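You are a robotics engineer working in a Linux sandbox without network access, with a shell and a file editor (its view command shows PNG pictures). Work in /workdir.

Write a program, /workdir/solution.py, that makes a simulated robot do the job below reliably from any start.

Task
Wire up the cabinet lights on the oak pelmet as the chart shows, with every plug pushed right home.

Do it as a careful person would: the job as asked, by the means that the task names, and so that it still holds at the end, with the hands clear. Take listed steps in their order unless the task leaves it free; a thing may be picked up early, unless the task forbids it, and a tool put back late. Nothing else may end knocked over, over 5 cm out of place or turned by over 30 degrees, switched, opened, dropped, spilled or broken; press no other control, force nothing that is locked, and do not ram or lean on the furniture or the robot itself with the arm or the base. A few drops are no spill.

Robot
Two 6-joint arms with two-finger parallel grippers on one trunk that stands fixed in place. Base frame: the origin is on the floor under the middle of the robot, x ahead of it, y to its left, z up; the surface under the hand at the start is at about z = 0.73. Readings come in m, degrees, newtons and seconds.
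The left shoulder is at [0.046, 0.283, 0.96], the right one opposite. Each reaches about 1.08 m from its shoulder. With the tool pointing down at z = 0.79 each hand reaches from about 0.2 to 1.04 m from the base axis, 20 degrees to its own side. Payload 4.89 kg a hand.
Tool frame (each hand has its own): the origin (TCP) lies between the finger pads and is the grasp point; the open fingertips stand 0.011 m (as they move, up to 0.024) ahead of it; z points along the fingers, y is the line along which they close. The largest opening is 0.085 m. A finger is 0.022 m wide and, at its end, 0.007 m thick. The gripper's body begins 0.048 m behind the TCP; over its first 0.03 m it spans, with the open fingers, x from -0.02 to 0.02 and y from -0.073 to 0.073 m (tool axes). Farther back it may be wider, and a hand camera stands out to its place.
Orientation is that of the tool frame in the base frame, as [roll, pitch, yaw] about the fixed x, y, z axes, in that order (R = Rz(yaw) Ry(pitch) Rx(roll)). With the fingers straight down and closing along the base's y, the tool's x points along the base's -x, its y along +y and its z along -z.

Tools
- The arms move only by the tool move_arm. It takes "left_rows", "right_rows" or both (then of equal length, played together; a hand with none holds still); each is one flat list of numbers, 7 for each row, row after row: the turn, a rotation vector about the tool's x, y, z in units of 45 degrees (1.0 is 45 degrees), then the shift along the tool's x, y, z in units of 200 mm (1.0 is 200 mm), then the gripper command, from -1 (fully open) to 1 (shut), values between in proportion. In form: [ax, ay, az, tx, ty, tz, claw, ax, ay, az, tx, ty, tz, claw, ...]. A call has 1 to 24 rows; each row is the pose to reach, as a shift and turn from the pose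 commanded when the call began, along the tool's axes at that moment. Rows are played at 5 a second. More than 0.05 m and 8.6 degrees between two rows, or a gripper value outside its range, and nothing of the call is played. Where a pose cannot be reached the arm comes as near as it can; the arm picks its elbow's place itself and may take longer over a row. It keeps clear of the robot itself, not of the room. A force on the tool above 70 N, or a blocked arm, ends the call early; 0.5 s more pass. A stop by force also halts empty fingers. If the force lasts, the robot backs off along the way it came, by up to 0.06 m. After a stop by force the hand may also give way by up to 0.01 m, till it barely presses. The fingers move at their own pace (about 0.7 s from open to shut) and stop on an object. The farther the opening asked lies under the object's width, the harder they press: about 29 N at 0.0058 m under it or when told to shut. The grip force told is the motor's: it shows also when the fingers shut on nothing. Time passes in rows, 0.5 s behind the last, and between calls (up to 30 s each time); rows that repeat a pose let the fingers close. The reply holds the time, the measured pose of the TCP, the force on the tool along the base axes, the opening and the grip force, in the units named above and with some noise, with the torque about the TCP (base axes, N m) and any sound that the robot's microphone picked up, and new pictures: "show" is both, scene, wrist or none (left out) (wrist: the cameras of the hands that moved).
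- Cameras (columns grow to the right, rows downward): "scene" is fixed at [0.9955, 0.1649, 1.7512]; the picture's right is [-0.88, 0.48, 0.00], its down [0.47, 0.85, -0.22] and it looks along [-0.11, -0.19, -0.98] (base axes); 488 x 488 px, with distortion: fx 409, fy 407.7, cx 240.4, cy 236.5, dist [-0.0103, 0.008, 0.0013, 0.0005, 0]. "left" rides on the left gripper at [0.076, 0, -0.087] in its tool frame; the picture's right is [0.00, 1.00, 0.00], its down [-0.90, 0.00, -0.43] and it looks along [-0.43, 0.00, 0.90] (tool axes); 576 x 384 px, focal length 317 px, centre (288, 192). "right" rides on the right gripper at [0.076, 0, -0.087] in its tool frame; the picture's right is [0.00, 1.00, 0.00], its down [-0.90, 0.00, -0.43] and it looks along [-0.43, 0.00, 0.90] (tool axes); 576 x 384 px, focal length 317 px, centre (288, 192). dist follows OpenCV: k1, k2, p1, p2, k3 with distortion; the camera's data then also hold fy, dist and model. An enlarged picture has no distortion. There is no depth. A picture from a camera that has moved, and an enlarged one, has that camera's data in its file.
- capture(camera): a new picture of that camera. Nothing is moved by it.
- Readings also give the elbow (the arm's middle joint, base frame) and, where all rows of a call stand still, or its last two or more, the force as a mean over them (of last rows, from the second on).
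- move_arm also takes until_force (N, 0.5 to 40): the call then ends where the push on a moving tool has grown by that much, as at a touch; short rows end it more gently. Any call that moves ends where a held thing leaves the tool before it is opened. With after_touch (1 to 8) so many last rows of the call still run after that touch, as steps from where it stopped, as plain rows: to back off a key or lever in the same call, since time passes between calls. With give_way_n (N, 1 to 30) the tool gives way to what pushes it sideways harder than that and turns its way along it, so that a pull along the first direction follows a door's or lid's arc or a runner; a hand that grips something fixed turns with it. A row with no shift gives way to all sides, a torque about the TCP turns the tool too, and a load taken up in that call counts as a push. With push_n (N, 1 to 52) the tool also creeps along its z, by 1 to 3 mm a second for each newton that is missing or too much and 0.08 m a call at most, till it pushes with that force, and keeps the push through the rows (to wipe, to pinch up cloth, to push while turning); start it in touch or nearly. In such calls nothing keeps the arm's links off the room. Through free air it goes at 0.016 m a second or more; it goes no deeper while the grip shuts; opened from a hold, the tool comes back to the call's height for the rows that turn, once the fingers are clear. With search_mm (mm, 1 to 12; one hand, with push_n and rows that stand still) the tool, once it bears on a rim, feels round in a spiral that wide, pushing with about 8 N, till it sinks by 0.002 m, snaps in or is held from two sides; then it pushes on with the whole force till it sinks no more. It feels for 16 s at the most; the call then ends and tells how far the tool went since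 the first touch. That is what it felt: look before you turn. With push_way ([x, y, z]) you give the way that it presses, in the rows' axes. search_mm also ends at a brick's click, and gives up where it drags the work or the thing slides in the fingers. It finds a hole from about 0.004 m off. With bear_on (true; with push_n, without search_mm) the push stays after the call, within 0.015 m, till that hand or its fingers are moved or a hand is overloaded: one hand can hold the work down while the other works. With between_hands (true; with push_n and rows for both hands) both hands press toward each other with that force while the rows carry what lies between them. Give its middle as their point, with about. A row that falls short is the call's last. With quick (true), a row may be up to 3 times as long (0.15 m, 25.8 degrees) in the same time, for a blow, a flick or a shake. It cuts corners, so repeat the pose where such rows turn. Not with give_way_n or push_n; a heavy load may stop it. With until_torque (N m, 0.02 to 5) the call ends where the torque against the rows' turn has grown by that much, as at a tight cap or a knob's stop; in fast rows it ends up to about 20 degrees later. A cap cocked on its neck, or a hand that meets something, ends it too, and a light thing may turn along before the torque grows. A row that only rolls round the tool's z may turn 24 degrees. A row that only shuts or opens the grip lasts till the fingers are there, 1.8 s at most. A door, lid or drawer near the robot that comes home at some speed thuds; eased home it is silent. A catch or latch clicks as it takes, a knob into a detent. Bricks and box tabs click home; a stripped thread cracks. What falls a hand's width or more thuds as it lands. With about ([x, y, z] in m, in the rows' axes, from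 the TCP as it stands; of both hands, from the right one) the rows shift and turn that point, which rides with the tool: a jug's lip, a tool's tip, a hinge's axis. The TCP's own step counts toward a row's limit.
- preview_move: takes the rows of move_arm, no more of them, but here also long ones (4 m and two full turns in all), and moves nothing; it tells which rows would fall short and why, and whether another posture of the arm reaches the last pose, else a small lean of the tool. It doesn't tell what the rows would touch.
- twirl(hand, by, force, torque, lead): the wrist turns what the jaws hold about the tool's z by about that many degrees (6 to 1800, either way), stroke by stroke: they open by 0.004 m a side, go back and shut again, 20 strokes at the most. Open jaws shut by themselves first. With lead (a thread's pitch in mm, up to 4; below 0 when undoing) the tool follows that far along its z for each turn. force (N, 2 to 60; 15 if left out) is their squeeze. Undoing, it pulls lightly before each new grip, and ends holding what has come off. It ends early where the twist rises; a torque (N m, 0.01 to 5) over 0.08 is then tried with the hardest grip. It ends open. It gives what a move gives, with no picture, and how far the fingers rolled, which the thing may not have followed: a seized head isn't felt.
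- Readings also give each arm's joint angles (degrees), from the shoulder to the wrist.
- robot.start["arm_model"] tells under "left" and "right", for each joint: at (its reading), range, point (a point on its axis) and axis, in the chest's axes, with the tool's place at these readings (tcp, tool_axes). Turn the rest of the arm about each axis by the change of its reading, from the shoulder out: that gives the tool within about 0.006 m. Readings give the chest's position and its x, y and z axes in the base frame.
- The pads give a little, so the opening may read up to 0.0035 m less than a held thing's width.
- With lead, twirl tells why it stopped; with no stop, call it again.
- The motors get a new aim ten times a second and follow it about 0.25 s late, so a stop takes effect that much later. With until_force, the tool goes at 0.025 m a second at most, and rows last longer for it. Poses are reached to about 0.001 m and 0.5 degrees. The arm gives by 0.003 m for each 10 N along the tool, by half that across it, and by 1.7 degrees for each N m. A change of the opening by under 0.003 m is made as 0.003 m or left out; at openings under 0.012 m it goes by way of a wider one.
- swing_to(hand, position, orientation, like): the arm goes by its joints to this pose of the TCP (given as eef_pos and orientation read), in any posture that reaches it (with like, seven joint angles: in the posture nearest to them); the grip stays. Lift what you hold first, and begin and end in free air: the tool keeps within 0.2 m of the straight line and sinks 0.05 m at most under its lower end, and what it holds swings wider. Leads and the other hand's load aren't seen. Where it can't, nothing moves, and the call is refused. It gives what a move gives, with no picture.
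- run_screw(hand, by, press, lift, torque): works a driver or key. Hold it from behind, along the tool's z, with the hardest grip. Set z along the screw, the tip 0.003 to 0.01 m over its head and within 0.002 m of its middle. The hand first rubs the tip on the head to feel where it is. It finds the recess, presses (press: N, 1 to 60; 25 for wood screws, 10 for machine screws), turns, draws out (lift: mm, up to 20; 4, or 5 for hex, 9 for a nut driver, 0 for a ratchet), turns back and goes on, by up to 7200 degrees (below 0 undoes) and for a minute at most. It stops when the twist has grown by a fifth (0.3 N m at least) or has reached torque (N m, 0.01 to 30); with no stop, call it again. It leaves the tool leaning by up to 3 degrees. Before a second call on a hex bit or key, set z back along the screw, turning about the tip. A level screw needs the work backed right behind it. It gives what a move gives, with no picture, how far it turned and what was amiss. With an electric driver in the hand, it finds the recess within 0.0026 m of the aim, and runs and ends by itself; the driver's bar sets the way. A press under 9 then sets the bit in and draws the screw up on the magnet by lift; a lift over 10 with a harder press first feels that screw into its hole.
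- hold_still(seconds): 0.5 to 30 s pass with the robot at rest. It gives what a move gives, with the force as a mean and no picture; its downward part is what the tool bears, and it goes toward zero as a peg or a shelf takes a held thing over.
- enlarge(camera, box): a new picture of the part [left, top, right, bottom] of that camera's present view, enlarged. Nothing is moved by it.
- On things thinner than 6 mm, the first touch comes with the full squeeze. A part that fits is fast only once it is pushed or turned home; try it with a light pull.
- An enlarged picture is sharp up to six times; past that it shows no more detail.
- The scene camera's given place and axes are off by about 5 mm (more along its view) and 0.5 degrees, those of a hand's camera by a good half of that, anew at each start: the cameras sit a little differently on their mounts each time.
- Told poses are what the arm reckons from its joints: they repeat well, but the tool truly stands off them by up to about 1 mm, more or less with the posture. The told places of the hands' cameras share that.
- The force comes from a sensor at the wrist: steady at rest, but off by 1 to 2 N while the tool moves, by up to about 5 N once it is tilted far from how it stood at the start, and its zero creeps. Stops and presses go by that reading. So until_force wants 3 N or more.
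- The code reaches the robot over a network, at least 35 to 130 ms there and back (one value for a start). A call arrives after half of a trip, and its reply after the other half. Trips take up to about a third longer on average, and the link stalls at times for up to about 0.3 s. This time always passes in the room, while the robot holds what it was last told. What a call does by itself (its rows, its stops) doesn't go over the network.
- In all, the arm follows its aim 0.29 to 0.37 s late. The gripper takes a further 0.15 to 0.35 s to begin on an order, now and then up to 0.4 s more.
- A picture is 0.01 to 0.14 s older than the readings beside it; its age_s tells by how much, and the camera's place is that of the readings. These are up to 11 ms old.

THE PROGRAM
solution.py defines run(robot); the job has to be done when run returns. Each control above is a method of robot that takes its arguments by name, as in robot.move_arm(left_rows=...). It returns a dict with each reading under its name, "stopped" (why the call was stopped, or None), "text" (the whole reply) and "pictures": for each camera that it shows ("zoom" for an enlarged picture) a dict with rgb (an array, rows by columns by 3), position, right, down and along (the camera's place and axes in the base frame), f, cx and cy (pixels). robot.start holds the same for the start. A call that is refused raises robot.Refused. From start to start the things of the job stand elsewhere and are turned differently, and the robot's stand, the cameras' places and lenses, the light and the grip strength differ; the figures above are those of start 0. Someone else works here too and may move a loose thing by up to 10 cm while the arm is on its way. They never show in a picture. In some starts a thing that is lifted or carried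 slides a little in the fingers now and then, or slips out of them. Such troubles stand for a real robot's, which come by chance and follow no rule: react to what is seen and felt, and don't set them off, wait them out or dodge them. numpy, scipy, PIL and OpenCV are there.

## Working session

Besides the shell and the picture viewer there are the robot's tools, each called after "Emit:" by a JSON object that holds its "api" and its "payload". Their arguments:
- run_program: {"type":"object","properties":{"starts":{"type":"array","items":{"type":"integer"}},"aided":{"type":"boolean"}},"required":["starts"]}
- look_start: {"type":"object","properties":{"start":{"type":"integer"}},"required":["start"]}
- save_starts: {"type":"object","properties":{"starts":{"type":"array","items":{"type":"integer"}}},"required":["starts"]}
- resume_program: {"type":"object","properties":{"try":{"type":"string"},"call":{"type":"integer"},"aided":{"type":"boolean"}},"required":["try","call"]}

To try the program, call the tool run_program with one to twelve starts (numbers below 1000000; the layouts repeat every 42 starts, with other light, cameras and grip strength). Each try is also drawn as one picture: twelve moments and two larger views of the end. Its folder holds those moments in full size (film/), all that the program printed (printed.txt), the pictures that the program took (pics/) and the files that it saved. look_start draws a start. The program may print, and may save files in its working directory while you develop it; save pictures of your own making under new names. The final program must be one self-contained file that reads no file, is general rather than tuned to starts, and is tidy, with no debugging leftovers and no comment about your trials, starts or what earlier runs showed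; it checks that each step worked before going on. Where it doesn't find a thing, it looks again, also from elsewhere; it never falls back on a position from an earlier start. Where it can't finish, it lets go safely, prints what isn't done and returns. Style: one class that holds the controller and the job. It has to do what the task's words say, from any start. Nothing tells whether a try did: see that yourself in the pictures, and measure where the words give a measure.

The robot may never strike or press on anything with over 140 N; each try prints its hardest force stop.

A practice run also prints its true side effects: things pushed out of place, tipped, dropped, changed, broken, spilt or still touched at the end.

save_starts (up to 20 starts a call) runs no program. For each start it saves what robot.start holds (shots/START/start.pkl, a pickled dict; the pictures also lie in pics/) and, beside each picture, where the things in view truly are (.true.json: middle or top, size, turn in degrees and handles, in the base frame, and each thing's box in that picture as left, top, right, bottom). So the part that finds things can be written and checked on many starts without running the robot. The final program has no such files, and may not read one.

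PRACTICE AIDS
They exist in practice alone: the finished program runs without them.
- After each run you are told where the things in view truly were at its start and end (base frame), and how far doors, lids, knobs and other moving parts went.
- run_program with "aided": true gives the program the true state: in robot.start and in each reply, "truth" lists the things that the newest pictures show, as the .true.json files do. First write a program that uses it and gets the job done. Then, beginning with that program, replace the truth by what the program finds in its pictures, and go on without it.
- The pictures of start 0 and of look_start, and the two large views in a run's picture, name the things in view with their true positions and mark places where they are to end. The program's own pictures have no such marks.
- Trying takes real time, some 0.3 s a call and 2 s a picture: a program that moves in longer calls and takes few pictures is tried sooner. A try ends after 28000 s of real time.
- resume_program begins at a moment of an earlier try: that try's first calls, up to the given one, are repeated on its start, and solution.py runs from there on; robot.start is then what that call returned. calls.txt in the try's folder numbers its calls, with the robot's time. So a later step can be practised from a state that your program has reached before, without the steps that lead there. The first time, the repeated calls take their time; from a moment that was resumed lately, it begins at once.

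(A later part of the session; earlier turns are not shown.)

```bash
cd /workdir && cat src/10_motion.py src/20_pelmet.py
```

```text
class Wiring:
    """The controller and the job. A step that can't be done raises RuntimeError."""

    def __init__(self, robot):
        self.robot = robot
        self.state = robot.start
        self.arms = {hand: self.measure_arm(hand) for hand in HANDS}
        self.opening = dict.fromkeys(HANDS, FULL_OPENING)
        self.mount = {hand: np.zeros(6) for hand in HANDS}  # how each camera truly sits
        self.berths = {hand: np.array([0.43, 0.29 * np.sign(arm.base[1]), TABLE + 0.4]) for hand, arm in self.arms.items()}
        self.parked = set()
        self.table = TABLE
        self.origin = self.along = self.out = None  # the pelmet: foot of the sockets' face, its axes
        self.ridge = None  # the chart's top edge: a point and a direction
        self.sockets = {}  # as each arm reckons them, from the driver to the last lamp
        self.colour, self.far_end = {}, {}  # of the lead that the chart shows at each socket
        self.seated = set()  # the sockets whose plug is home
        self.scene = None  # the latest map of the table
        self.pairs = {colour: [] for colour in CORD_LENGTH}  # where each lead's two plugs were last
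        self.handled = []  # where the fingers were sent to grip
        self.snapped = False

    # ---------------------------------------------------------------- the arms

    def measure_arm(self, hand):
        model = self.state["arm_model"][hand]
        points, normal = np.array(model["point"]), unit(np.array(model["axis"][1]))

        def length(a, b):
            return np.linalg.norm(np.cross(points[b] - points[a], normal))

        tool = np.linalg.norm(points[6] - model["tcp"]) + abs((points[5] - points[6]) @ model["axis"][6])
        return Record(base=points[0] + self.state["chest position"], offsets=(points - points[0]) @ normal,
                      upper=length(1, 3), fore=length(3, 4), tool=tool, limits=np.radians(model["range"]),
                      wrist=abs((points[6] - points[5]) @ model["axis"][5]))

    def posture(self, hand, position, axes):
        """The arm's links and angles at a pose of the tool; None if that is too far away."""
        arm = self.arms[hand]
        centre = position - arm.tool * axes[:, 2] - arm.base
        pan = heading(centre) - np.arcsin(arm.offsets[5] / max(np.hypot(*centre[:2]), 0.2))
        ahead, normal, _ = turn(pan * UP).T
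        link = unit(np.cross(axes[:, 2], normal))
        wrist = centre - arm.wrist * link
        r, h = wrist @ ahead, wrist[2]
        cosine = (r * r + h * h - arm.upper ** 2 - arm.fore ** 2) / (2 * arm.upper * arm.fore)
        if abs(cosine) > 1:
            return None
        bend = np.arccos(cosine)
        rise = np.arctan2(h, r) + np.arctan2(arm.fore * np.sin(bend), arm.upper + arm.fore * cosine)
        elbow = arm.upper * (np.cos(rise) * ahead + np.sin(rise) * UP)
        links = np.vstack([np.linspace(0, elbow, 30) + arm.offsets[1] * normal,
                           np.linspace(elbow, r * ahead + h * UP, 30)]) + arm.base
        return Record(pan=pan, bend=bend, links=links, twist=np.arctan2(-link @ axes[:, 1], -link @ axes[:, 0]))

    def reachable(self, hand, position, axes, spare=1.0):
        """Whether the arm gets there with some range to spare, clear of the other hand, the chart and the wall."""
        posture = self.posture(hand, position, axes)
        if posture is None or posture.bend < np.radians(10 + 8 * spare):
            return False
        if abs(posture.twist) > self.arms[hand].limits[6, 1] - np.radians(1 + 3 * spare):
            return False
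        apart = placed(np.outer([0, 1], CAMERA_PLACE), (position, axes)) - self.berths[HANDS[hand == "left"]]
        margins = [np.hypot(*apart.T[:2]).min() - HAND_CLEARANCE]
        if self.origin is not None:
            margins.append(ARM_ALONG - self.whereabouts(posture.links)[0].max())
        if self.ridge is not None:
            gaps = np.linalg.norm(np.cross(posture.links - self.ridge[0], self.ridge[1]), axis=1)
            margins.append(gaps.min() - ARM_CLEARANCE)
        return min(margins) > 0.008 * (spare - 1)

    def pose(self, hand):
        axes = Rotation.from_euler("xyz", self.state[hand + "_orientation"], degrees=True).as_matrix()
        return np.array(self.state[hand + "_eef_pos"]), axes

    def force(self, hand):
        return np.array(self.state[hand + "_force"])

    def play(self, hand, poses, **options):
        """Run through these poses, one a row. Returns why the arm stopped early, or None."""
        self.parked.discard(hand)
        position, axes = self.pose(hand)
        claw = 1 - 2 * self.opening[hand] / FULL_OPENING
        for first in range(0, len(poses), 24):
            batch = poses[first:first + 24]
            rows = [[*Rotation.from_matrix(axes.T @ a).as_rotvec(degrees=True) / 45,
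                     *axes.T @ (p - position) / 0.2, claw] for p, a in batch]
            try:
                self.state = self.robot.move_arm(**{hand + "_rows": np.ravel(rows).tolist()}, **options)
            except self.robot.Refused as refusal:
                raise RuntimeError(refusal) from refusal
            self.snapped |= "snap" in str(self.state.get("heard"))
            if self.state["stopped"]:
                break
            position, axes = batch[-1]
        return self.state["stopped"]

    def yaw(self, hand, position, axes):
        """The tool's heading, counted within the range that the wrist can turn through."""
        posture = self.posture(hand, position, axes)
        near = np.pi + (posture.pan + posture.twist if posture else 0)
        return near + wrap(heading(turn(swing(axes[:, 2], -UP)) @ axes[:, 0]) - near)

    def line(self, hand, start, end, step):
        """Poses from start to end, turning the way that the wrist's range allows."""
        a, b = (np.r_[pose[0], swing(-UP, pose[1][:, 2]), self.yaw(hand, *pose)] for pose in (start, end))
        count = int(max(np.linalg.norm((b - a)[:3]) / step, np.linalg.norm((b - a)[3:]) / np.radians(7.5))) + 1
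        return [(x[:3], turn(x[3:6]) @ downward(x[6])) for x in np.linspace(a, b, count + 1)[1:]]

    def move(self, hand, *goals, step=0.045, rest=1, **options):
        """Go through the goals in straight lines. Only a stop that was asked for is returned."""
        stations = [self.pose(hand), *goals]
        poses = [pose for a, b in zip(stations, goals) for pose in self.line(hand, a, b, step)]
        clear = [self.reachable(hand, *pose, spare=0) for pose in poses]
        if not all(clear[np.argmax(clear):]):
            raise RuntimeError(f"the {hand} arm has no clear way")
        stopped = self.play(hand, poses + poses[-1:] * rest, **options)
        if stopped and not options:
            raise RuntimeError(stopped)
        return stopped

    def shift(self, hand, by, **options):
        position, axes = self.pose(hand)
        return self.move(hand, (position + by, axes), **options)

    def travel(self, hand, position, axes, step=0.04, **options):
        """Bring a hand to a pose, bending the way inward where the straight line is out of reach."""
        way = []
        for place, attitude in self.line(hand, self.pose(hand), (position, axes), step):
            places = np.linspace(place, [0.55, 0.3 * self.arms[hand].base[1], place[2]], 60)
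            way.append((next((p for p in places if self.reachable(hand, p, attitude, spare=0.5)), place), attitude))
        return self.move(hand, *way, step=1.1 * step, **options)

    def set_fingers(self, hand, opening):
        self.opening[hand] = opening
        self.play(hand, [self.pose(hand)] * 2)
        return self.state[hand + "_opening"]

    def park(self, hand):
        if hand not in self.parked:
            self.travel(hand, self.berths[hand], downward(np.pi), rest=0)
            self.parked.add(hand)

    def use(self, hand):
        """Make room for this hand."""
        self.park(HANDS[hand == "left"])

    # ---------------------------------------------------------------- the cameras

    def picture(self, hand, box=None):
        reply = self.robot.enlarge(camera=hand, box=box) if box else self.robot.capture(camera=hand)
        shot = next(iter(reply["pictures"].values()))
        axes = Rotation.from_matrix(np.transpose([shot["right"], shot["down"], shot["along"]])).as_matrix()
        view = Record(rgb=np.asarray(shot["rgb"], np.uint8), position=np.array(shot["position"]), axes=axes,
                      f=shot["f"], centre=np.array([shot["cx"], shot["cy"]]) - 0.5,
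                      tool=self.pose(hand), opening=self.state[hand + "_opening"])
        return remounted(view, self.mount[hand])

    def mosaic(self, hand, zoom, rows, top=0):
        """A band across the hand camera's view, put together from enlarged pictures."""
        whole = self.picture(hand).rgb
        height, width = whole.shape[0] // zoom, whole.shape[1] // zoom
        tiles = []
        for y, x in itertools.product(range(top, top + rows * height, height), range(0, zoom * width, width)):
            tile = self.picture(hand, [x, y, x + width, y + height])
            small = cv2.resize(tile.rgb, (width, height), interpolation=cv2.INTER_AREA)
            gain = np.median((whole[y:y + height, x:x + width] + 1.0) / (small + 1.0), (0, 1))
            tile.rgb = np.clip(tile.rgb * gain, 0, 255).astype(np.uint8)  # each has its own exposure
            tiles.append(tile)
        rgb = np.vstack([np.hstack([tile.rgb for tile in tiles[i:i + zoom]]) for i in range(0, len(tiles), zoom)])
        return Record(**{**vars(tiles[0]), "rgb": rgb})

    def close_up(self, hand, point, zoom):
        """An enlarged picture round this point."""
        x, y, z = (placed(point, inverse(self.pose(hand))) - CAMERA_PLACE) @ CAMERA_AXES
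        size = CAMERA_SIZE // zoom
        corner = np.clip(CAMERA_FOCUS * np.array([x, y]) / z + (CAMERA_SIZE - size) / 2, 0, CAMERA_SIZE - size)
        return self.picture(hand, np.r_[corner, corner + size].astype(int).tolist())

    @staticmethod
    def vantage(eye, target, yaw=np.pi):
        """The tool's pose that puts its camera at eye, with target in clear sight."""
        axes = downward(yaw)
        axes = turn(swing(axes @ CLEAR_SIGHT, unit(target - eye))) @ axes
        return eye - axes @ CAMERA_PLACE, axes

    def look_from(self, hand, poses):
        """Go to the first of these poses that the arm reaches; False if there is none."""
        for pose in poses:
            if self.reachable(hand, *pose, spare=1.5):
                self.use(hand)
                self.opening[hand] = FULL_OPENING
                self.travel(hand, *pose, rest=2)
                return True
        return False

    def spot(self, along, out, up=0.0):
        """A point given along the pelmet, out from its face and up from the table."""
        return self.origin + along * self.along + out * self.out + up * UP

    def whereabouts(self, points):
        """How far points lie along the pelmet, and out from its face."""
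        return (points - self.origin) @ self.along, (points - self.origin) @ self.out

    # ---------------------------------------------------------------- the pelmet and its chart

    def find_pelmet(self):
        for x, y, hand in itertools.product((0.66, 0.5, 0.82), (0.12, 0.3), HANDS):
            target = np.array([x, y * np.sign(self.arms[hand].base[1]), self.table])
            eye = np.array([min(x, 0.62), target[1], self.table + 0.52])
            if self.look_from(hand, [self.vantage(eye, target)]) and self.spot_lamps(self.picture(hand), target):
                return
        raise RuntimeError("the pelmet was not found")

    def spot_lamps(self, view, middle):
        """Set the pelmet's frame from three bright discs in line with the blue distributor."""
        step = 0.001
        grid = sheet(middle + (UNIT_HEIGHT + 0.002) * UP, np.eye(3)[0], (-0.4, 0.4), np.eye(3)[1], (-0.5, 0.5), step)
        rgb = sample(view.rgb, project(view, grid))
        disc = (np.hypot(*np.mgrid[-30:31, -30:31]) * step < LAMP_RADIUS).astype(np.float32)
        discs = [grid[i, j] for i, j, _ in peaks(rgb[..., 2].astype(np.float32), disc, 0.75)[:6]]
        for first, second, third in itertools.permutations(discs, 3):
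            pitch = (third - first) / 2
            if np.linalg.norm(first + pitch - second) > 0.005 or not 0.06 < np.linalg.norm(pitch) < 0.11:
                continue
            along = unit(pitch)
            out = np.cross(along, UP)
            blue = grid[is_blue(rgb)] - first
            blue = blue[(abs(blue @ out) < LAMP_SETBACK) & (abs(blue @ along + 0.15) < 0.12)]
            if len(blue) * step ** 2 > 0.005:
                self.along, self.out = along, out
                self.origin = first - 1.55 * pitch + LAMP_SETBACK * out
                self.origin[2] = self.table
                return True
        return False

    def rings(self, view):
        """The middles of the pale rings round the sockets, as seen on the pelmet's face."""
        grid = sheet(self.spot(0, 0, SOCKET_HEIGHT), self.along, (-0.4, 0.4), UP, (-0.03, 0.03))
        grey = view.rgb.min(2).astype(np.float32)
        radius = np.hypot(*np.mgrid[-23:24, -23:24]) * PIXEL
        template = cv2.GaussianBlur(((radius < RING_RADIUS) & (radius > 0.0028)).astype(np.float32), (0, 0), 1.2)
        angle = np.linspace(0, 2 * np.pi, 48, endpoint=False)
        shape = np.c_[np.cos(angle), np.sin(angle), np.ones(48), np.cos(2 * angle), np.sin(2 * angle)]
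        plane = np.array([self.along, UP])
        radii = RING_RADIUS + np.linspace(-0.0025, 0.0025, 101)
        spokes = (shape[:, :2] @ plane)[:, None] * radii[:, None]
        found = []
        for i, j, _ in peaks(sample(grey, project(view, grid)), template, 0.72):
            middle = grid[i, j]
            for _ in range(2):
                slope = ndimage.gaussian_filter1d(sample(grey, project(view, middle + spokes)), 6, order=1)
                edge = 1000 * (radii[slope.argmin(1)] - RING_RADIUS)
                fit = least_squares(lambda x: shape @ x - edge, np.zeros(5), loss="cauchy", f_scale=0.15)
                middle = middle + fit.x[:2] @ plane / 1000
            if np.percentile(abs(fit.fun), 80) < 0.35 and abs(fit.x[2]) < 1.0:
                found.append(middle)
        return found

    def view_sockets(self, hand, distance):
        """Pictures of this hand's part of the pelmet from many sides, with the wrist turned many ways."""
        side = np.sign((self.arms[hand].base - self.origin) @ self.along)
        plans = []
        for along, degrees in ((0.19, -35), (0.0, -45), (0.08, -95), (0.08, 95), (0.0, 45), (0.19, 35)):
            yaw = heading(self.out) + np.radians(degrees)
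            target = self.spot(0.02 + side * along, 0, SOCKET_HEIGHT)
            aside = (downward(yaw)[:, 0] @ self.along) * self.along * (0.3 if along > 0.1 else 0.85)
            poses = [self.vantage(target + distance * unit(out * self.out + UP + share * aside), target,
                                  yaw + change * np.sign(degrees))
                     for change in (0, 0.3, 0.6) for share in (1, 0.5, 0) for out in (1.1, 0.9, 0.7)]
            plans += [pose for pose in poses if self.reachable(hand, *pose, spare=1.5)][:1]
        plans.sort(key=lambda pose: self.posture(hand, *pose).twist)
        return [self.mosaic(hand, 2, 2) for pose in plans if self.look_from(hand, [pose])]

    def adjust(self, hand, views):
        """Find the camera's mounting together with the straight row of sockets that it saw."""
        sightings = [Record(view=view, station=(point - self.origin) @ self.along, pixel=project(mounted, point))
                     for view in views for mounted in [remounted(view, self.mount[hand])]
                     for point in self.rings(mounted)]
        if len(sightings) < 12:
            return np.empty((0, 3))
        sightings.sort(key=lambda s: s.station)
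        stations = np.array([s.station for s in sightings])
        labels = np.r_[0, np.cumsum(np.diff(stations) > 0.018)]
        guess = ndimage.median(stations, labels, np.unique(labels))

        def row(x):
            along = (guess + x[10:])[:, None]
            return self.spot(along, x[6] + x[7] * along, SOCKET_HEIGHT + x[8] + x[9] * along)

        def misfit(x):  # x in mrad and mm
            places = row(x / 1000)
            errors = [project(remounted(s.view, x[:6] / 1000), places[k]) - s.pixel for s, k in zip(sightings, labels)]
            return np.r_[np.ravel(errors) / 0.4, x[:6] / [5, 5, 5, 3, 3, 7]]

        fit = least_squares(misfit, np.zeros(10 + len(guess)), loss="soft_l1")
        agreeing = abs(fit.fun[:-6]).reshape(-1, 2).max(1) < 6
        self.mount[hand] = fit.x[:6] / 1000
        return row(fit.x / 1000)[np.bincount(labels, agreeing) > 1]

    def find_sockets(self):
        views = {hand: [] for hand in HANDS}
        for distance in (0.23, 0.26, 0.21):
            for hand in sorted(HANDS, key=lambda hand: hand in self.parked):
                self.mount[hand] = np.zeros(6)
                views[hand] += self.view_sockets(hand, distance)
            for _ in range(2):
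                complete = self.merge_sockets(*(self.adjust(hand, views[hand]) for hand in HANDS))
            if complete:
                return
        raise RuntimeError("the sockets were not found")

    def merge_sockets(self, left, right):
        """Give each arm the whole row, filling in from the other what it didn't see."""
        shared = np.linalg.norm(left[:, None] - right, axis=2) < 0.008
        if not shared.any() or len(left) + len(right) - shared.sum() != SOCKETS:
            return False
        offset = np.median((left[:, None] - right)[shared], 0)
        rows = np.vstack([left, right[~shared.any(0)] + offset]), np.vstack([right, left[~shared.any(1)] - offset])
        self.sockets = {hand: row[np.argsort(row @ self.along)] for hand, row in zip(HANDS, rows)}
        row = self.sockets["left"] - offset / 2
        self.along = unit((row[-3:] - row[:3]).sum(0) * [1, 1, 0])
        self.out = np.cross(self.along, UP)
        self.origin = row.mean(0) - SOCKET_HEIGHT * UP
        self.table = self.origin[2]
        return True

    def read_chart(self):
        """Note the leads that the chart shows, and where the chart stands."""
        hand = min(HANDS, key=lambda hand: hand in self.parked)
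        side = np.sign((self.arms[hand].base - self.origin) @ self.along)
        views = []
        for along in (0.12, 0.0, -0.07, 0.06, 0.19):
            eyes = [self.spot(0.01 + side * along, out, 0.47) for out in (0.03, -0.02, -0.07, -0.12, 0.1)]
            if self.look_from(hand, [self.vantage(eye, self.spot(0.01, -0.24, 0.13)) for eye in eyes]):
                views.append(self.mosaic(hand, 2, 2))
                grid = self.locate_chart(*views[-2:]) if len(views) > 1 else None
                if grid is not None and (leads := self.drawn_leads(sample(views[-1].rgb, project(views[-1], grid)))):
                    for colour, a, b in leads:
                        self.colour.update({a: colour, b: colour})
                        self.far_end.update({a: b, b: a})
                    return
        raise RuntimeError("the chart could not be read")

    def locate_chart(self, *views):
        """Triangulate the chart's print. Returns a grid over the sheet, top row first."""
        sift = cv2.SIFT_create(2000)
        (marks_a, looks_a), (marks_b, looks_b) = (sift.detectAndCompute(view.rgb, None) for view in views)
        matches = cv2.BFMatcher(crossCheck=True).match(looks_a, looks_b)
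        a = rays(views[0], np.array([marks_a[m.queryIdx].pt for m in matches]))
        b = rays(views[1], np.array([marks_b[m.trainIdx].pt for m in matches]))
        base, across = views[1].position - views[0].position, np.cross(a, b)
        depth = (np.cross(base, b) * across).sum(1) / (across ** 2).sum(1)
        points = views[0].position + a * depth[:, None] - self.origin
        along, out, up = points @ self.along, points @ self.out, points[:, 2]
        good = (abs(unit(across) @ base) < 0.0015) & (abs(along) < 0.3) & (abs(out + 0.3) < 0.18) & (up > 0.01)
        terms = np.c_[np.ones(len(up)), along, up][good]
        if len(terms) < 20:
            return None
        plane = [-0.17, 0, -0.5]
        for loss in ("soft_l1", "cauchy"):
            fit = least_squares(lambda x: terms @ x - out[good], plane, loss=loss, f_scale=0.003)
            plane = fit.x
        if np.sum(abs(fit.fun) < 0.005) < 15:
            return None
        level = unit(self.along + plane[1] * self.out)
        slope = UP + plane[2] * self.out
        slope = unit(slope - level * (slope @ level))
        self.ridge = self.spot(0, plane[0]) + CHART_HEIGHT * slope, level
        return sheet(self.ridge[0], level, (-0.35, 0.35), -slope, (0, CHART_HEIGHT))

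    @staticmethod
    def drawn_leads(rgb):
        """Follow the lines that hang from the chart's row of units, which is in the pelmet's order.
        Returns (colour, socket, socket) for each."""
        boxes = np.flatnonzero(is_blue(rgb).sum(1) * PIXEL > 0.07)
        if len(boxes) == 0 or boxes[-1] > len(rgb) - 100:
            return None
        rgb = rgb[boxes[-1] + 20:]
        grey = cv2.GaussianBlur(rgb[..., 1], (0, 0), 1)
        ink = abs(grey / (cv2.medianBlur(grey, 81) + 1.0) - 1) > 0.1
        ink = cv2.morphologyEx(ink.astype(np.uint8), cv2.MORPH_CLOSE, np.ones((13, 13), np.uint8))
        depth = ink.cumprod(0).sum(0)
        labels, count = ndimage.label(ndimage.binary_closing(depth > 40, iterations=4))
        drops = [np.flatnonzero(labels == k + 1) for k in range(count)]
        drops = [(int(columns.mean()), int(np.median(depth[columns]))) for columns in drops if 5 < len(columns) < 25]
        lines = [(a, b) for (a, deep_a), (b, deep_b) in itertools.combinations(drops, 2)
                 if abs(deep_a - deep_b) < 12
                 and ink[np.linspace(deep_a, deep_b, b - a).astype(int) - 6, np.arange(a, b)].mean() > 0.9]
        ends = sorted(itertools.chain(*lines))
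        if len(set(ends)) != SOCKETS or len(ends) != SOCKETS:
            return None
        return [("red" if redness(rgb[:30, a]).mean() > 55 else "white", ends.index(a), ends.index(b))
                for a, b in lines]
```

```bash
cd /workdir && cat src/30_leads.py src/50_job.py dev_head.py e7.py
```

```text
    # ---------------------------------------------------------------- seeing the leads

    def survey(self, attempt):
        """Look down on the leads; each further attempt looks from elsewhere."""
        empty = [k for k in range(SOCKETS) if k not in self.seated]
        wanted = [k for k in empty if self.far_end[k] in self.seated] or empty
        along = 0.6 * self.whereabouts(self.sockets["left"][wanted].mean(0))[0] + (0, 0.09, -0.09, 0.2, -0.2)[attempt % 5]
        eyes = [self.spot(along, out, up) for out, up in ((0.14, 0.55), (0.2, 0.53), (0.08, 0.51), (0.02, 0.46), (0.14, 0.42))]
        poses = [self.vantage(eye, eye + unit(self.spot(along, -0.02) - eye) + unit(self.spot(along, 0.38) - eye))
                 for eye in eyes]
        for pose, hand in itertools.product(poses, sorted(HANDS, key=lambda hand: hand in self.parked)):
            if self.look_from(hand, [pose]):
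                return self.top_view(self.mosaic(hand, 3, 2), hand, WORK_ALONG, WORK_OUT)
        raise RuntimeError("no arm reaches a place to look from")

    def top_view(self, view, hand, alongs, outs):
        """A map of this part of the table, with what is red and what is white on it."""
        outs = max(outs[0], WORK_OUT[0]), outs[1]
        grid = sheet(self.spot(0, 0, 2 * CORD_RADIUS), self.along, alongs, self.out, outs)
        pixels = project(view, grid)
        rgb = cv2.remap(view.rgb, pixels.astype(np.float32), None, cv2.INTER_LINEAR, borderMode=cv2.BORDER_REFLECT)
        seen = ((pixels > 0) & (pixels < view.rgb.shape[1::-1])).all(2)
        for finger in finger_boxes(view.opening):
            seen &= outside_by(pixels.reshape(-1, 2), project(view, placed(finger, view.tool))).reshape(seen.shape) > 0
        masks = {}
        for colour, tone, faintest in (("red", redness(rgb) + 40, 44), ("white", whiteness(rgb), 50)):
            tone = cv2.GaussianBlur(tone, (0, 0), 0.8)
            ground = cv2.medianBlur(np.clip(tone[::4, ::4], 0, 255).astype(np.uint8), 29)
            rise = tone - cv2.resize(ground, tone.shape[::-1])
            mask = (rise > 0.45 * np.maximum(cv2.dilate(rise, np.ones((11, 11))), faintest)) & seen
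            mask &= ~masks.get("red", ~seen)
            _, labels, stats, _ = cv2.connectedComponentsWithStats(mask.astype(np.uint8))
            masks[colour] = mask & (stats[labels, cv2.CC_STAT_AREA] > 60)
        room = depth_inside(seen & ~masks["red"] & ~masks["white"])
        return Record(view=view, hand=hand, grid=grid, seen=seen, masks=masks, room=room)

    def on_map(self, scene, points):
        """Column and row at which points show on the map."""
        corner = scene.grid[0, 0]
        return (seen_at(scene.view, points, corner[2]) - corner) @ np.transpose([self.along, self.out]) / PIXEL

    def off_map(self, scene, pixels):
        return scene.grid[0, 0] + PIXEL * np.asarray(pixels) @ [self.along, self.out]

    def paint(self, image, scene, points, value, corner=(0, 0)):
        pixels = self.on_map(scene, points) - corner
        cv2.fillConvexPoly(image, np.round(16 * pixels[hull(pixels)]).astype(np.int32), value, shift=4)

    def cover(self, scene, colour, pose, margin):
        """The part of the map that a plug covers, widened by so many pixels."""
        image = np.zeros(scene.seen.shape, np.uint8)
        for points in plug_parts(colour).values():
            self.paint(image, scene, placed(points, pose), 1)
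        return cv2.dilate(image, np.ones((2 * margin + 1,) * 2)) > 0

    def home(self, hand, socket):
        """The pose of a plug that is right home in this socket."""
        return self.sockets[hand][socket] + BODY[0] * self.out, turn(heading(-self.out) * UP)

    def looks_taken(self, scene, socket):
        """Whether the map shows a plug in this socket; where it can't tell, what was last known."""
        place = self.cover(scene, self.colour[socket], self.home(scene.hand, socket), 0)
        if not place.any() or not scene.seen[place].all():
            return socket in self.seated
        return (scene.room[place] == 0).mean() > 0.5

    def free_plugs(self, scene, colour):
        """The plugs of this colour that are in no socket, the clearest first."""
        anything = morph(scene.masks["red"] | scene.masks["white"], cv2.MORPH_CLOSE, 3)
        _, labels, stats, _ = cv2.connectedComponentsWithStats(anything.astype(np.uint8))
        corded = stats[:, [cv2.CC_STAT_WIDTH, cv2.CC_STAT_HEIGHT]].max(1) * PIXEL > 0.045
        mask = anything & corded[labels] & morph(scene.masks[colour], cv2.MORPH_CLOSE, 25)  # with glare and crossings
        for socket in self.seated:
            mask &= ~self.cover(scene, self.colour[socket], self.home(scene.hand, socket), 3)
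        thickness = depth_inside(mask)
        thickness[cv2.dilate(thickness, np.ones((61, 61))) > 0.015] = 0
        plugs = []
        for _ in range(20):
            i, j = np.unravel_index(thickness.argmax(), thickness.shape)
            if thickness[i, j] < 0.0048:
                break
            plug = self.match_plug(scene, mask, colour, np.array([j, i]))
            cv2.circle(thickness, (int(j), int(i)), 16, 0, -1)
            if plug.score > 0.55:
                thickness[self.cover(scene, colour, plug.pose, 1)] = 0
                if all(np.linalg.norm(plug.pose[0] - other.pose[0]) > 0.01 for other in plugs):
                    plugs.append(plug)
        loose = sum(self.colour[k] == colour for k in self.colour.keys() - self.seated)
        return sorted(plugs, key=lambda plug: -plug.score)[:loose]

    def match_plug(self, scene, mask, colour, pixel):
        """The plug lying flat whose silhouette fits best near this place on the map."""
        size, play = 72, 22
        padded = np.pad(mask, size + play).astype(np.float32)
        patch = padded[pixel[1]:, pixel[0]:][:2 * (size + play) + 1, :2 * (size + play) + 1]
        position = seen_at(scene.view, self.off_map(scene, pixel), self.table + BODY[2])
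        parts, best = plug_parts(colour), Record(score=-np.inf)
        for yaw in np.radians(np.arange(0, 360, 5)):
            pose = position, turn(yaw * UP)
            template = np.zeros((2 * size + 1,) * 2, np.float32)
            for name, weight in (("cord", 2), ("boot", 2), ("body", 1)):
                self.paint(template, scene, placed(parts[name], pose), weight, pixel - size)
            total = template.sum()
            template[(cv2.dilate(template, np.ones((9, 9))) > 0) & (template == 0)] = -1.2
            _, score, _, where = cv2.minMaxLoc(cv2.matchTemplate(patch, template / total, cv2.TM_CCORR))
            if score > best.score:
                shifted = seen_at(scene.view, self.off_map(scene, pixel + where - play), position[2])
                best = Record(score=score, pose=(shifted, pose[1]), colour=colour, socket=None)
        return best

    def trace_leads(self, scene, colour):
        """The plugs of the unfinished leads of this colour, each with its cord and its mate."""
        unfinished = [k for k in range(SOCKETS) if self.colour[k] == colour and not {k, self.far_end[k]} <= self.seated]
        plugs = self.free_plugs(scene, colour)
        plugs += [Record(pose=self.home(scene.hand, k), colour=colour, socket=k) for k in unfinished if k in self.seated]
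        mask = scene.masks[colour]
        toll = np.where(mask, 1.5 * np.clip(1 - depth_inside(mask) / (0.9 * CORD_RADIUS), 0, 1), 5.0)
        toll[~mask & ~scene.seen] = 1.5
        toll[~mask & morph(scene.masks["white" if colour == "red" else "red"], cv2.MORPH_DILATE, 5)] = 1.0
        for plug in plugs:
            toll[self.cover(scene, colour, plug.pose, 0)] = 0.6
        toll = np.pad(toll[1:-1, 1:-1], 1, constant_values=1.5)
        self.pair_up(plugs, colour, [self.follow_cord(scene, toll, plug, plugs) for plug in plugs], len(unfinished))
        return plugs

    def pair_up(self, plugs, colour, ways, expected):
        """Choose mates by how well a cord joins them and by where the pairs were last."""
        def strayed(*members):
            gaps = [np.linalg.norm([plugs[k].pose[0] for k in members] - pair[::way][:len(members)], axis=1)
                    for pair in self.pairs[colour] for way in (1, -1)]
            return 25 * min(((gap / (gap + 0.02)).sum() for gap in gaps), default=len(members))

        def pairings(rest, unseen):
            if not rest:
                yield 0.0, {}
                return
            a = rest[0]
            for b in rest[unseen == 0:]:
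                own = (min(ways[a][a].cost + 20, 60) + strayed(a) if b == a else
                       min(2 * min(ways[a][b].cost, ways[b][a].cost), 130) + strayed(a, b))
                for cost, mates in pairings([k for k in rest if k not in (a, b)], unseen - (b == a)):
                    yield cost + own, {a: b, b: a, **mates}

        ranked = sorted(pairings(list(range(len(plugs))), expected - len(plugs)), key=lambda pairing: pairing[0])
        least, mates = ranked[0]
        for a, plug in enumerate(plugs):
            plug.mate = plugs[mates[a]] if mates[a] != a else None
            plug.cord = min(ways[a][mates[a]], ways[a][a], key=lambda way: way.cost).path
            plug.certainty = min((cost - least for cost, other in ranked if other[a] != mates[a]), default=np.inf)
        if len(plugs) == expected and all(plug.certainty > CERTAIN for plug in plugs):
            self.pairs[colour] = [np.array([plugs[a].pose[0], plugs[b].pose[0]]) for a, b in mates.items() if a < b]

    def note_move(self, colour, before, after):
        for pair in self.pairs[colour]:
            pair[np.linalg.norm(pair - before, axis=1) < 0.008] = after

    def follow_cord(self, scene, toll, start, plugs):
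        """Beam search for smooth ways of a cord's length: the best to each other plug's tail and,
        in the start's own place, the best with an open end."""
        bends = np.radians([0, -3, 3, -7, 7, -12, 12, -18, 18, -26, 26])
        ends = np.array([self.on_map(scene, placed(np.outer([-BODY[0] - BOOT_LENGTH, 0], [1, 0, 0]), plug.pose))
                         for plug in plugs]) @ [1, 1j]
        tails, inward = ends[:, 0], np.angle(ends[:, 1] - ends[:, 0])
        own = [plug is start for plug in plugs].index(True)
        place, angle, cost = tails[[own]], inward[[own]] + np.pi, np.zeros(1)
        side, veer = (grid.ravel() for grid in np.meshgrid(np.arange(-6, 7, 2), np.radians([-15, 0, 15])))
        place, angle, cost = place + 1j * side * np.exp(1j * angle), angle + veer, (side / 5) ** 2
        history, best = [], [(np.inf, 0, 0)] * len(plugs)
        for count in range(int(1.12 * CORD_LENGTH[start.colour] / STRIDE)):
            parent = np.repeat(np.arange(len(cost)), len(bends))
            angle = (angle[:, None] + bends).ravel()
            place = place[parent] + STRIDE / PIXEL * np.exp(1j * angle)
            cost = (cost[:, None] + (bends / np.radians(14)) ** 2).ravel()
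            cost += ndimage.map_coordinates(toll, [place.imag, place.real], order=1, mode="nearest")
            order = np.argsort(cost)
            cell = np.round(place.real / 2) * 1e6 + np.round(place.imag / 2) * 100 + np.round(wrap(angle) * 8)
            keep = order[np.sort(np.unique(cell[order], return_index=True)[1])[:1500]]
            place, angle, cost = place[keep], angle[keep], cost[keep]
            history.append((place, parent[keep]))
            misfit = (((count + 1) * STRIDE - CORD_LENGTH[start.colour]) / 0.007) ** 2
            for k in range(len(plugs) if misfit < 100 else 0):
                arrival = 0 if k == own else abs(place - tails[k]) ** 2 / 16 + (wrap(angle - inward[k]) / 0.3) ** 2
                total = cost + arrival + misfit
                best[k] = min(best[k], (total.min(), count, total.argmin()))
        ways = []
        for total, count, index in best:
            path = []
            for places, parents in history[count::-1]:
                path.append([places[index].real, places[index].imag])
                index = parents[index]
            ways.append(Record(cost=total, path=self.off_map(scene, path[::-1])))
        return ways

    # ---------------------------------------------------------------- the job

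    def smothering(self, socket, plugs):
        """The cost of burying these plugs under the lead that will hang from this socket."""
        a, b = self.whereabouts(self.sockets["left"][[socket, self.far_end[socket]]])[0]
        sag = np.sqrt(max((CORD_LENGTH[self.colour[socket]] - 0.06) ** 2 - (a - b) ** 2, 0)) / 2
        share = np.linspace(-1, 1, 41)[:, None]
        cord = self.spot((a + b + share * (b - a)) / 2, 0.055 + sag * (1 - abs(share)))
        return sum(np.interp(np.linalg.norm(cord - plug.pose[0], axis=1).min(), [0.02, 0.06], [5, 0]) for plug in plugs)

    def choices(self, plugs, doubt):
        """Which plug may go to which socket next, each with a cost. A pairing counts if its margin beats doubt."""
        loose = [plug for plug in plugs if plug.socket is None]
        for plug, socket in itertools.product(loose, self.colour.keys() - self.seated):
            mate = plug.mate if plug.certainty > doubt else None
            if plug.colour != self.colour[socket]:
                continue
            if mate and mate.socket == self.far_end[socket]:
                yield -25, plug, socket
            free = mate.socket is None if mate else all(p.socket is None for p in plugs if p.colour == plug.colour)
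            if free and self.far_end[socket] not in self.seated:
                mouth = self.sockets["left"][socket]
                cost = 5 * np.linalg.norm(plug.pose[0] - mouth)
                cost += self.smothering(socket, [p for p in loose if p is not plug and p is not mate])
                if mate:
                    mate_on_left = (mate.pose[0] - plug.pose[0]) @ plug.pose[1][:, 1] > 0
                    cost += 3 * (mate_on_left != (self.far_end[socket] < socket))
                    cost += 150 * max(0.07 - np.linalg.norm(mate.pose[0] - mouth - 0.04 * self.out), 0)
                yield cost + 50 * self.whereabouts(plug.pose[0])[1] + 10 * (not mate), plug, socket

    def next_step(self, attempt):
        """The best thing to do with the leads as they lie, as a function to call."""
        colours = sorted({self.colour[k] for k in self.colour.keys() - self.seated})
        plugs = [plug for colour in colours for plug in self.trace_leads(self.scene, colour)]
        for plug in plugs:
            plug.grips = {}
        best = Record(cost=np.inf)

        def consider(cost, hand, place, *action):
            if (cost := cost + (hand in self.parked)) < best.cost:
                best.cost, best.place, best.action = cost, place, functools.partial(*action)

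        def consider_tow(cost, hand, cord, anchor, socket):
            if cost + TOW_COST < best.cost and (plan := self.best_tow(hand, cord, anchor, socket)):
                consider(cost + TOW_COST + plan.cost, hand, plan.tool[0], self.tow, plan)

        choices = sorted(self.choices(plugs, CERTAIN - 3 * attempt), key=lambda choice: choice[0])
        for (cost, plug, socket), hand in itertools.product(choices, HANDS):
            if cost < best.cost:
                if hand not in plug.grips:
                    plug.grips[hand] = self.grips(self.scene, plug, hand)
                grip = self.best_grip(plug.grips[hand], socket)
                consider(cost + grip.total + self.shyness(plug.pose[0]), hand, plug.pose[0], self.plug_in, plug, grip, socket)
        for (cost, plug, socket), hand in itertools.product(choices, HANDS):
            consider_tow(cost, hand, plug.cord, self.far_end[socket] in self.seated and plug.mate, socket)
        for plug, hand in itertools.product(plugs, HANDS):
            if attempt > 1 and plug.socket is not None and not plug.mate:
                consider_tow(0, hand, plug.cord[::-1], plug, self.far_end[plug.socket])
        if best.cost == np.inf:
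            raise RuntimeError("no plug that is needed can be taken")
        self.handled.append(best.place)
        return best.action

    def plug_in(self, plug, grip, socket):
        """Put the plug in its socket, or lay it where it can be taken properly."""
        grip = self.take(plug, grip, socket)
        hand = grip.hand
        hold = grip.direct and self.enter(hand, grip.hold, socket)
        if not hold:
            self.note_move(plug.colour, plug.pose[0], self.lay_down(hand, grip.hold, socket))
            return
        self.note_move(plug.colour, plug.pose[0], self.home(hand, socket)[0])
        snapped = self.push_home(hand, hold, socket)
        self.let_go(hand)
        self.verify(socket, snapped)

    def advance(self, attempt):
        self.scene = self.survey(attempt)
        known = set(self.seated)
        for socket in range(SOCKETS):
            if self.looks_taken(self.scene, socket) != (socket in known):
                self.verify(socket)
        if self.seated == known:
            self.next_step(attempt)()

    def wire_up(self):
        setbacks = 0
        for _ in range(6 * SOCKETS):
            before = len(self.seated)
            try:
                if before < SOCKETS:
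                    self.advance(setbacks)
                else:
                    for socket in range(SOCKETS):
                        self.verify(socket)
                    if len(self.seated) == SOCKETS:
                        return
            except RuntimeError as trouble:
                print(f"Trying again: {trouble}.")
                self.free_hands()
            setbacks = 0 if len(self.seated) > before else setbacks + 1
            if setbacks > 14:
                break
        raise RuntimeError("too many tries failed")

    def free_hands(self):
        for hand in set(HANDS) - self.parked:
            self.put_down(hand)

    def run(self):
        try:
            self.find_pelmet()
            self.read_chart()
            self.find_sockets()
            self.wire_up()
            print("All leads are plugged in as the chart shows.")
        except RuntimeError as trouble:
            empty = [k + 1 for k in range(SOCKETS) if k not in self.seated]
            print(f"Not done, as {trouble}: sockets {empty}, counted from the driver, have no plug home.")
        try:
            self.free_hands()
            for hand in HANDS:
                self.park(hand)
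        except RuntimeError as trouble:
            print(f"The hands could not be drawn clear: {trouble}.")


def run(robot):
    Wiring(robot).run()

import pickle, time, builtins, traceback
LOG = open('out.txt', 'w')
np.set_printoptions(suppress=True, linewidth=200, precision=4, legacy='1.25')
def dbg(*a): builtins.print(*a, file=LOG, flush=True)
def pstr(p): return f"{(p[0]*1e3).round(1)} {Rotation.from_matrix(p[1]).as_euler('xyz',degrees=True).round(1)}"
KEEP=[]
_fit=fit_plug
def fit_plug(views,colour,guess,*a,**k):
    r=_fit(views,colour,guess,*a,**k); KEEP.append(('fit',list(views),colour,guess,a,k,r))
    dbg('  fit',len(KEEP)-1,len(views),pstr(r[0]),round(r[1],2),'| tool',pstr(compose(inverse(views[-1].tool),r[0])))
    return r
class Spy:
    def __init__(s,r): s.r=r; s.start=r.start; s.Refused=r.Refused; s.n=0
    def __getattr__(s,name):
        def f(**k):
            s.n+=1
            o=getattr(s.r,name)(**k)
            if name=='move_arm':
                h='left' if 'left_rows' in k else 'right'
                opt={a:b for a,b in k.items() if 'rows' not in a and a not in('push_way','about')}
                extra={a:b for a,b in o.items() if not a.startswith(('left','right','chest')) and a not in('time','text','pictures','stopped','truth')}
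                if o['stopped'] or extra or VERB[0]: dbg('   #',s.n,o['time'],h,opt,(o['stopped'] or '')[:75],o[h+'_eef_pos'],o[h+'_orientation'],o[h+'_force'],o[h+'_opening'],extra)
            return o
        return f
VERB=[0]
def dump(w): pickle.dump((KEEP,{k:v for k,v in vars(w).items() if k not in('robot','state')}),open('log.pkl','wb'))
def print(*a): dbg('PRINT',*a)
class Dev(Wiring):
    def mm(s,p): return np.multiply(s.whereabouts(p),1e3).round()
    def survey(s,a):
        sc=super().survey(a); KEEP.append(('survey',sc.view,sc.hand,{c:[p.copy() for p in v] for c,v in s.pairs.items()},set(s.seated)))
        dbg('survey',sum(k[0]=='survey' for k in KEEP)-1,sc.hand,'call',s.robot.n,'t',s.state['time'],sorted(s.seated)); return sc
    def trace_leads(s,sc,c):
        P=super().trace_leads(sc,c)
        dbg('  seen',c,' '.join('%s(%d,%d,%d)>%s:%.0f'%('' if p.socket is None else 'S',*s.mm(p.pose[0]),np.degrees(wrap(heading(p.pose[1][:,0])-heading(-s.out))),p.mate and [q is p.mate for q in P].index(True),p.certainty) for p in P)); return P
    def take(s,p,g,k):
        dbg('TAKE',p.colour,s.mm(p.pose[0]),'->',k,g.hand,round(g.total,1),g.direct)
        g=super().take(p,g,k); dbg(' took',round(g.total,1),g.direct,pstr(g.hold),s.state[g.hand+'_opening'],'retreat' if g.retreat.any() else ''); return g
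    def held(s,h,c,hold):
        r=super().held(h,c,hold); dbg(' held' if r else 'SLID',r and pstr(r),len(KEEP)-1); return r
    def push_home(s,h,hold,k):
        rel=lambda: pstr(compose(inverse(s.home(h,k)),compose(s.pose(h),hold)))
        a=rel(); b=s.snapped; r=super().push_home(h,hold,k); dbg(' push' if r else 'NOSNAP',a,b,rel(),r); return r
    def inspect(s,h,k):
        r=super().inspect(h,k); dbg(' inspect' if r and s.is_home(h,r,k) else 'NOTHOME',k,r and pstr(compose(inverse(s.home(h,k)),r)),len(KEEP)-1); return r
    def looks_taken(s,sc,k):
        r=super().looks_taken(sc,k)
        if r!=(k in s.seated): dbg('DOUBT',k,r)
        return r
    def lay_down(s,*a):
        r=super().lay_down(*a); dbg('LAID',s.mm(r)); return r
    def tow(s,p):
        dbg('TOW',p.hand,s.mm(p.tool[0]),s.mm(p.goal[0]),round(p.cost,1)); VERB[0]=1
        try: super().tow(p)
        finally: VERB[0]=0
def run(robot):
    w=Dev(Spy(robot))
    try: w.run()
    except Exception: dbg('CRASH',traceback.format_exc())
    dbg('END',w.state['time'],w.origin,w.along); w.scene=None; dump(w)
```

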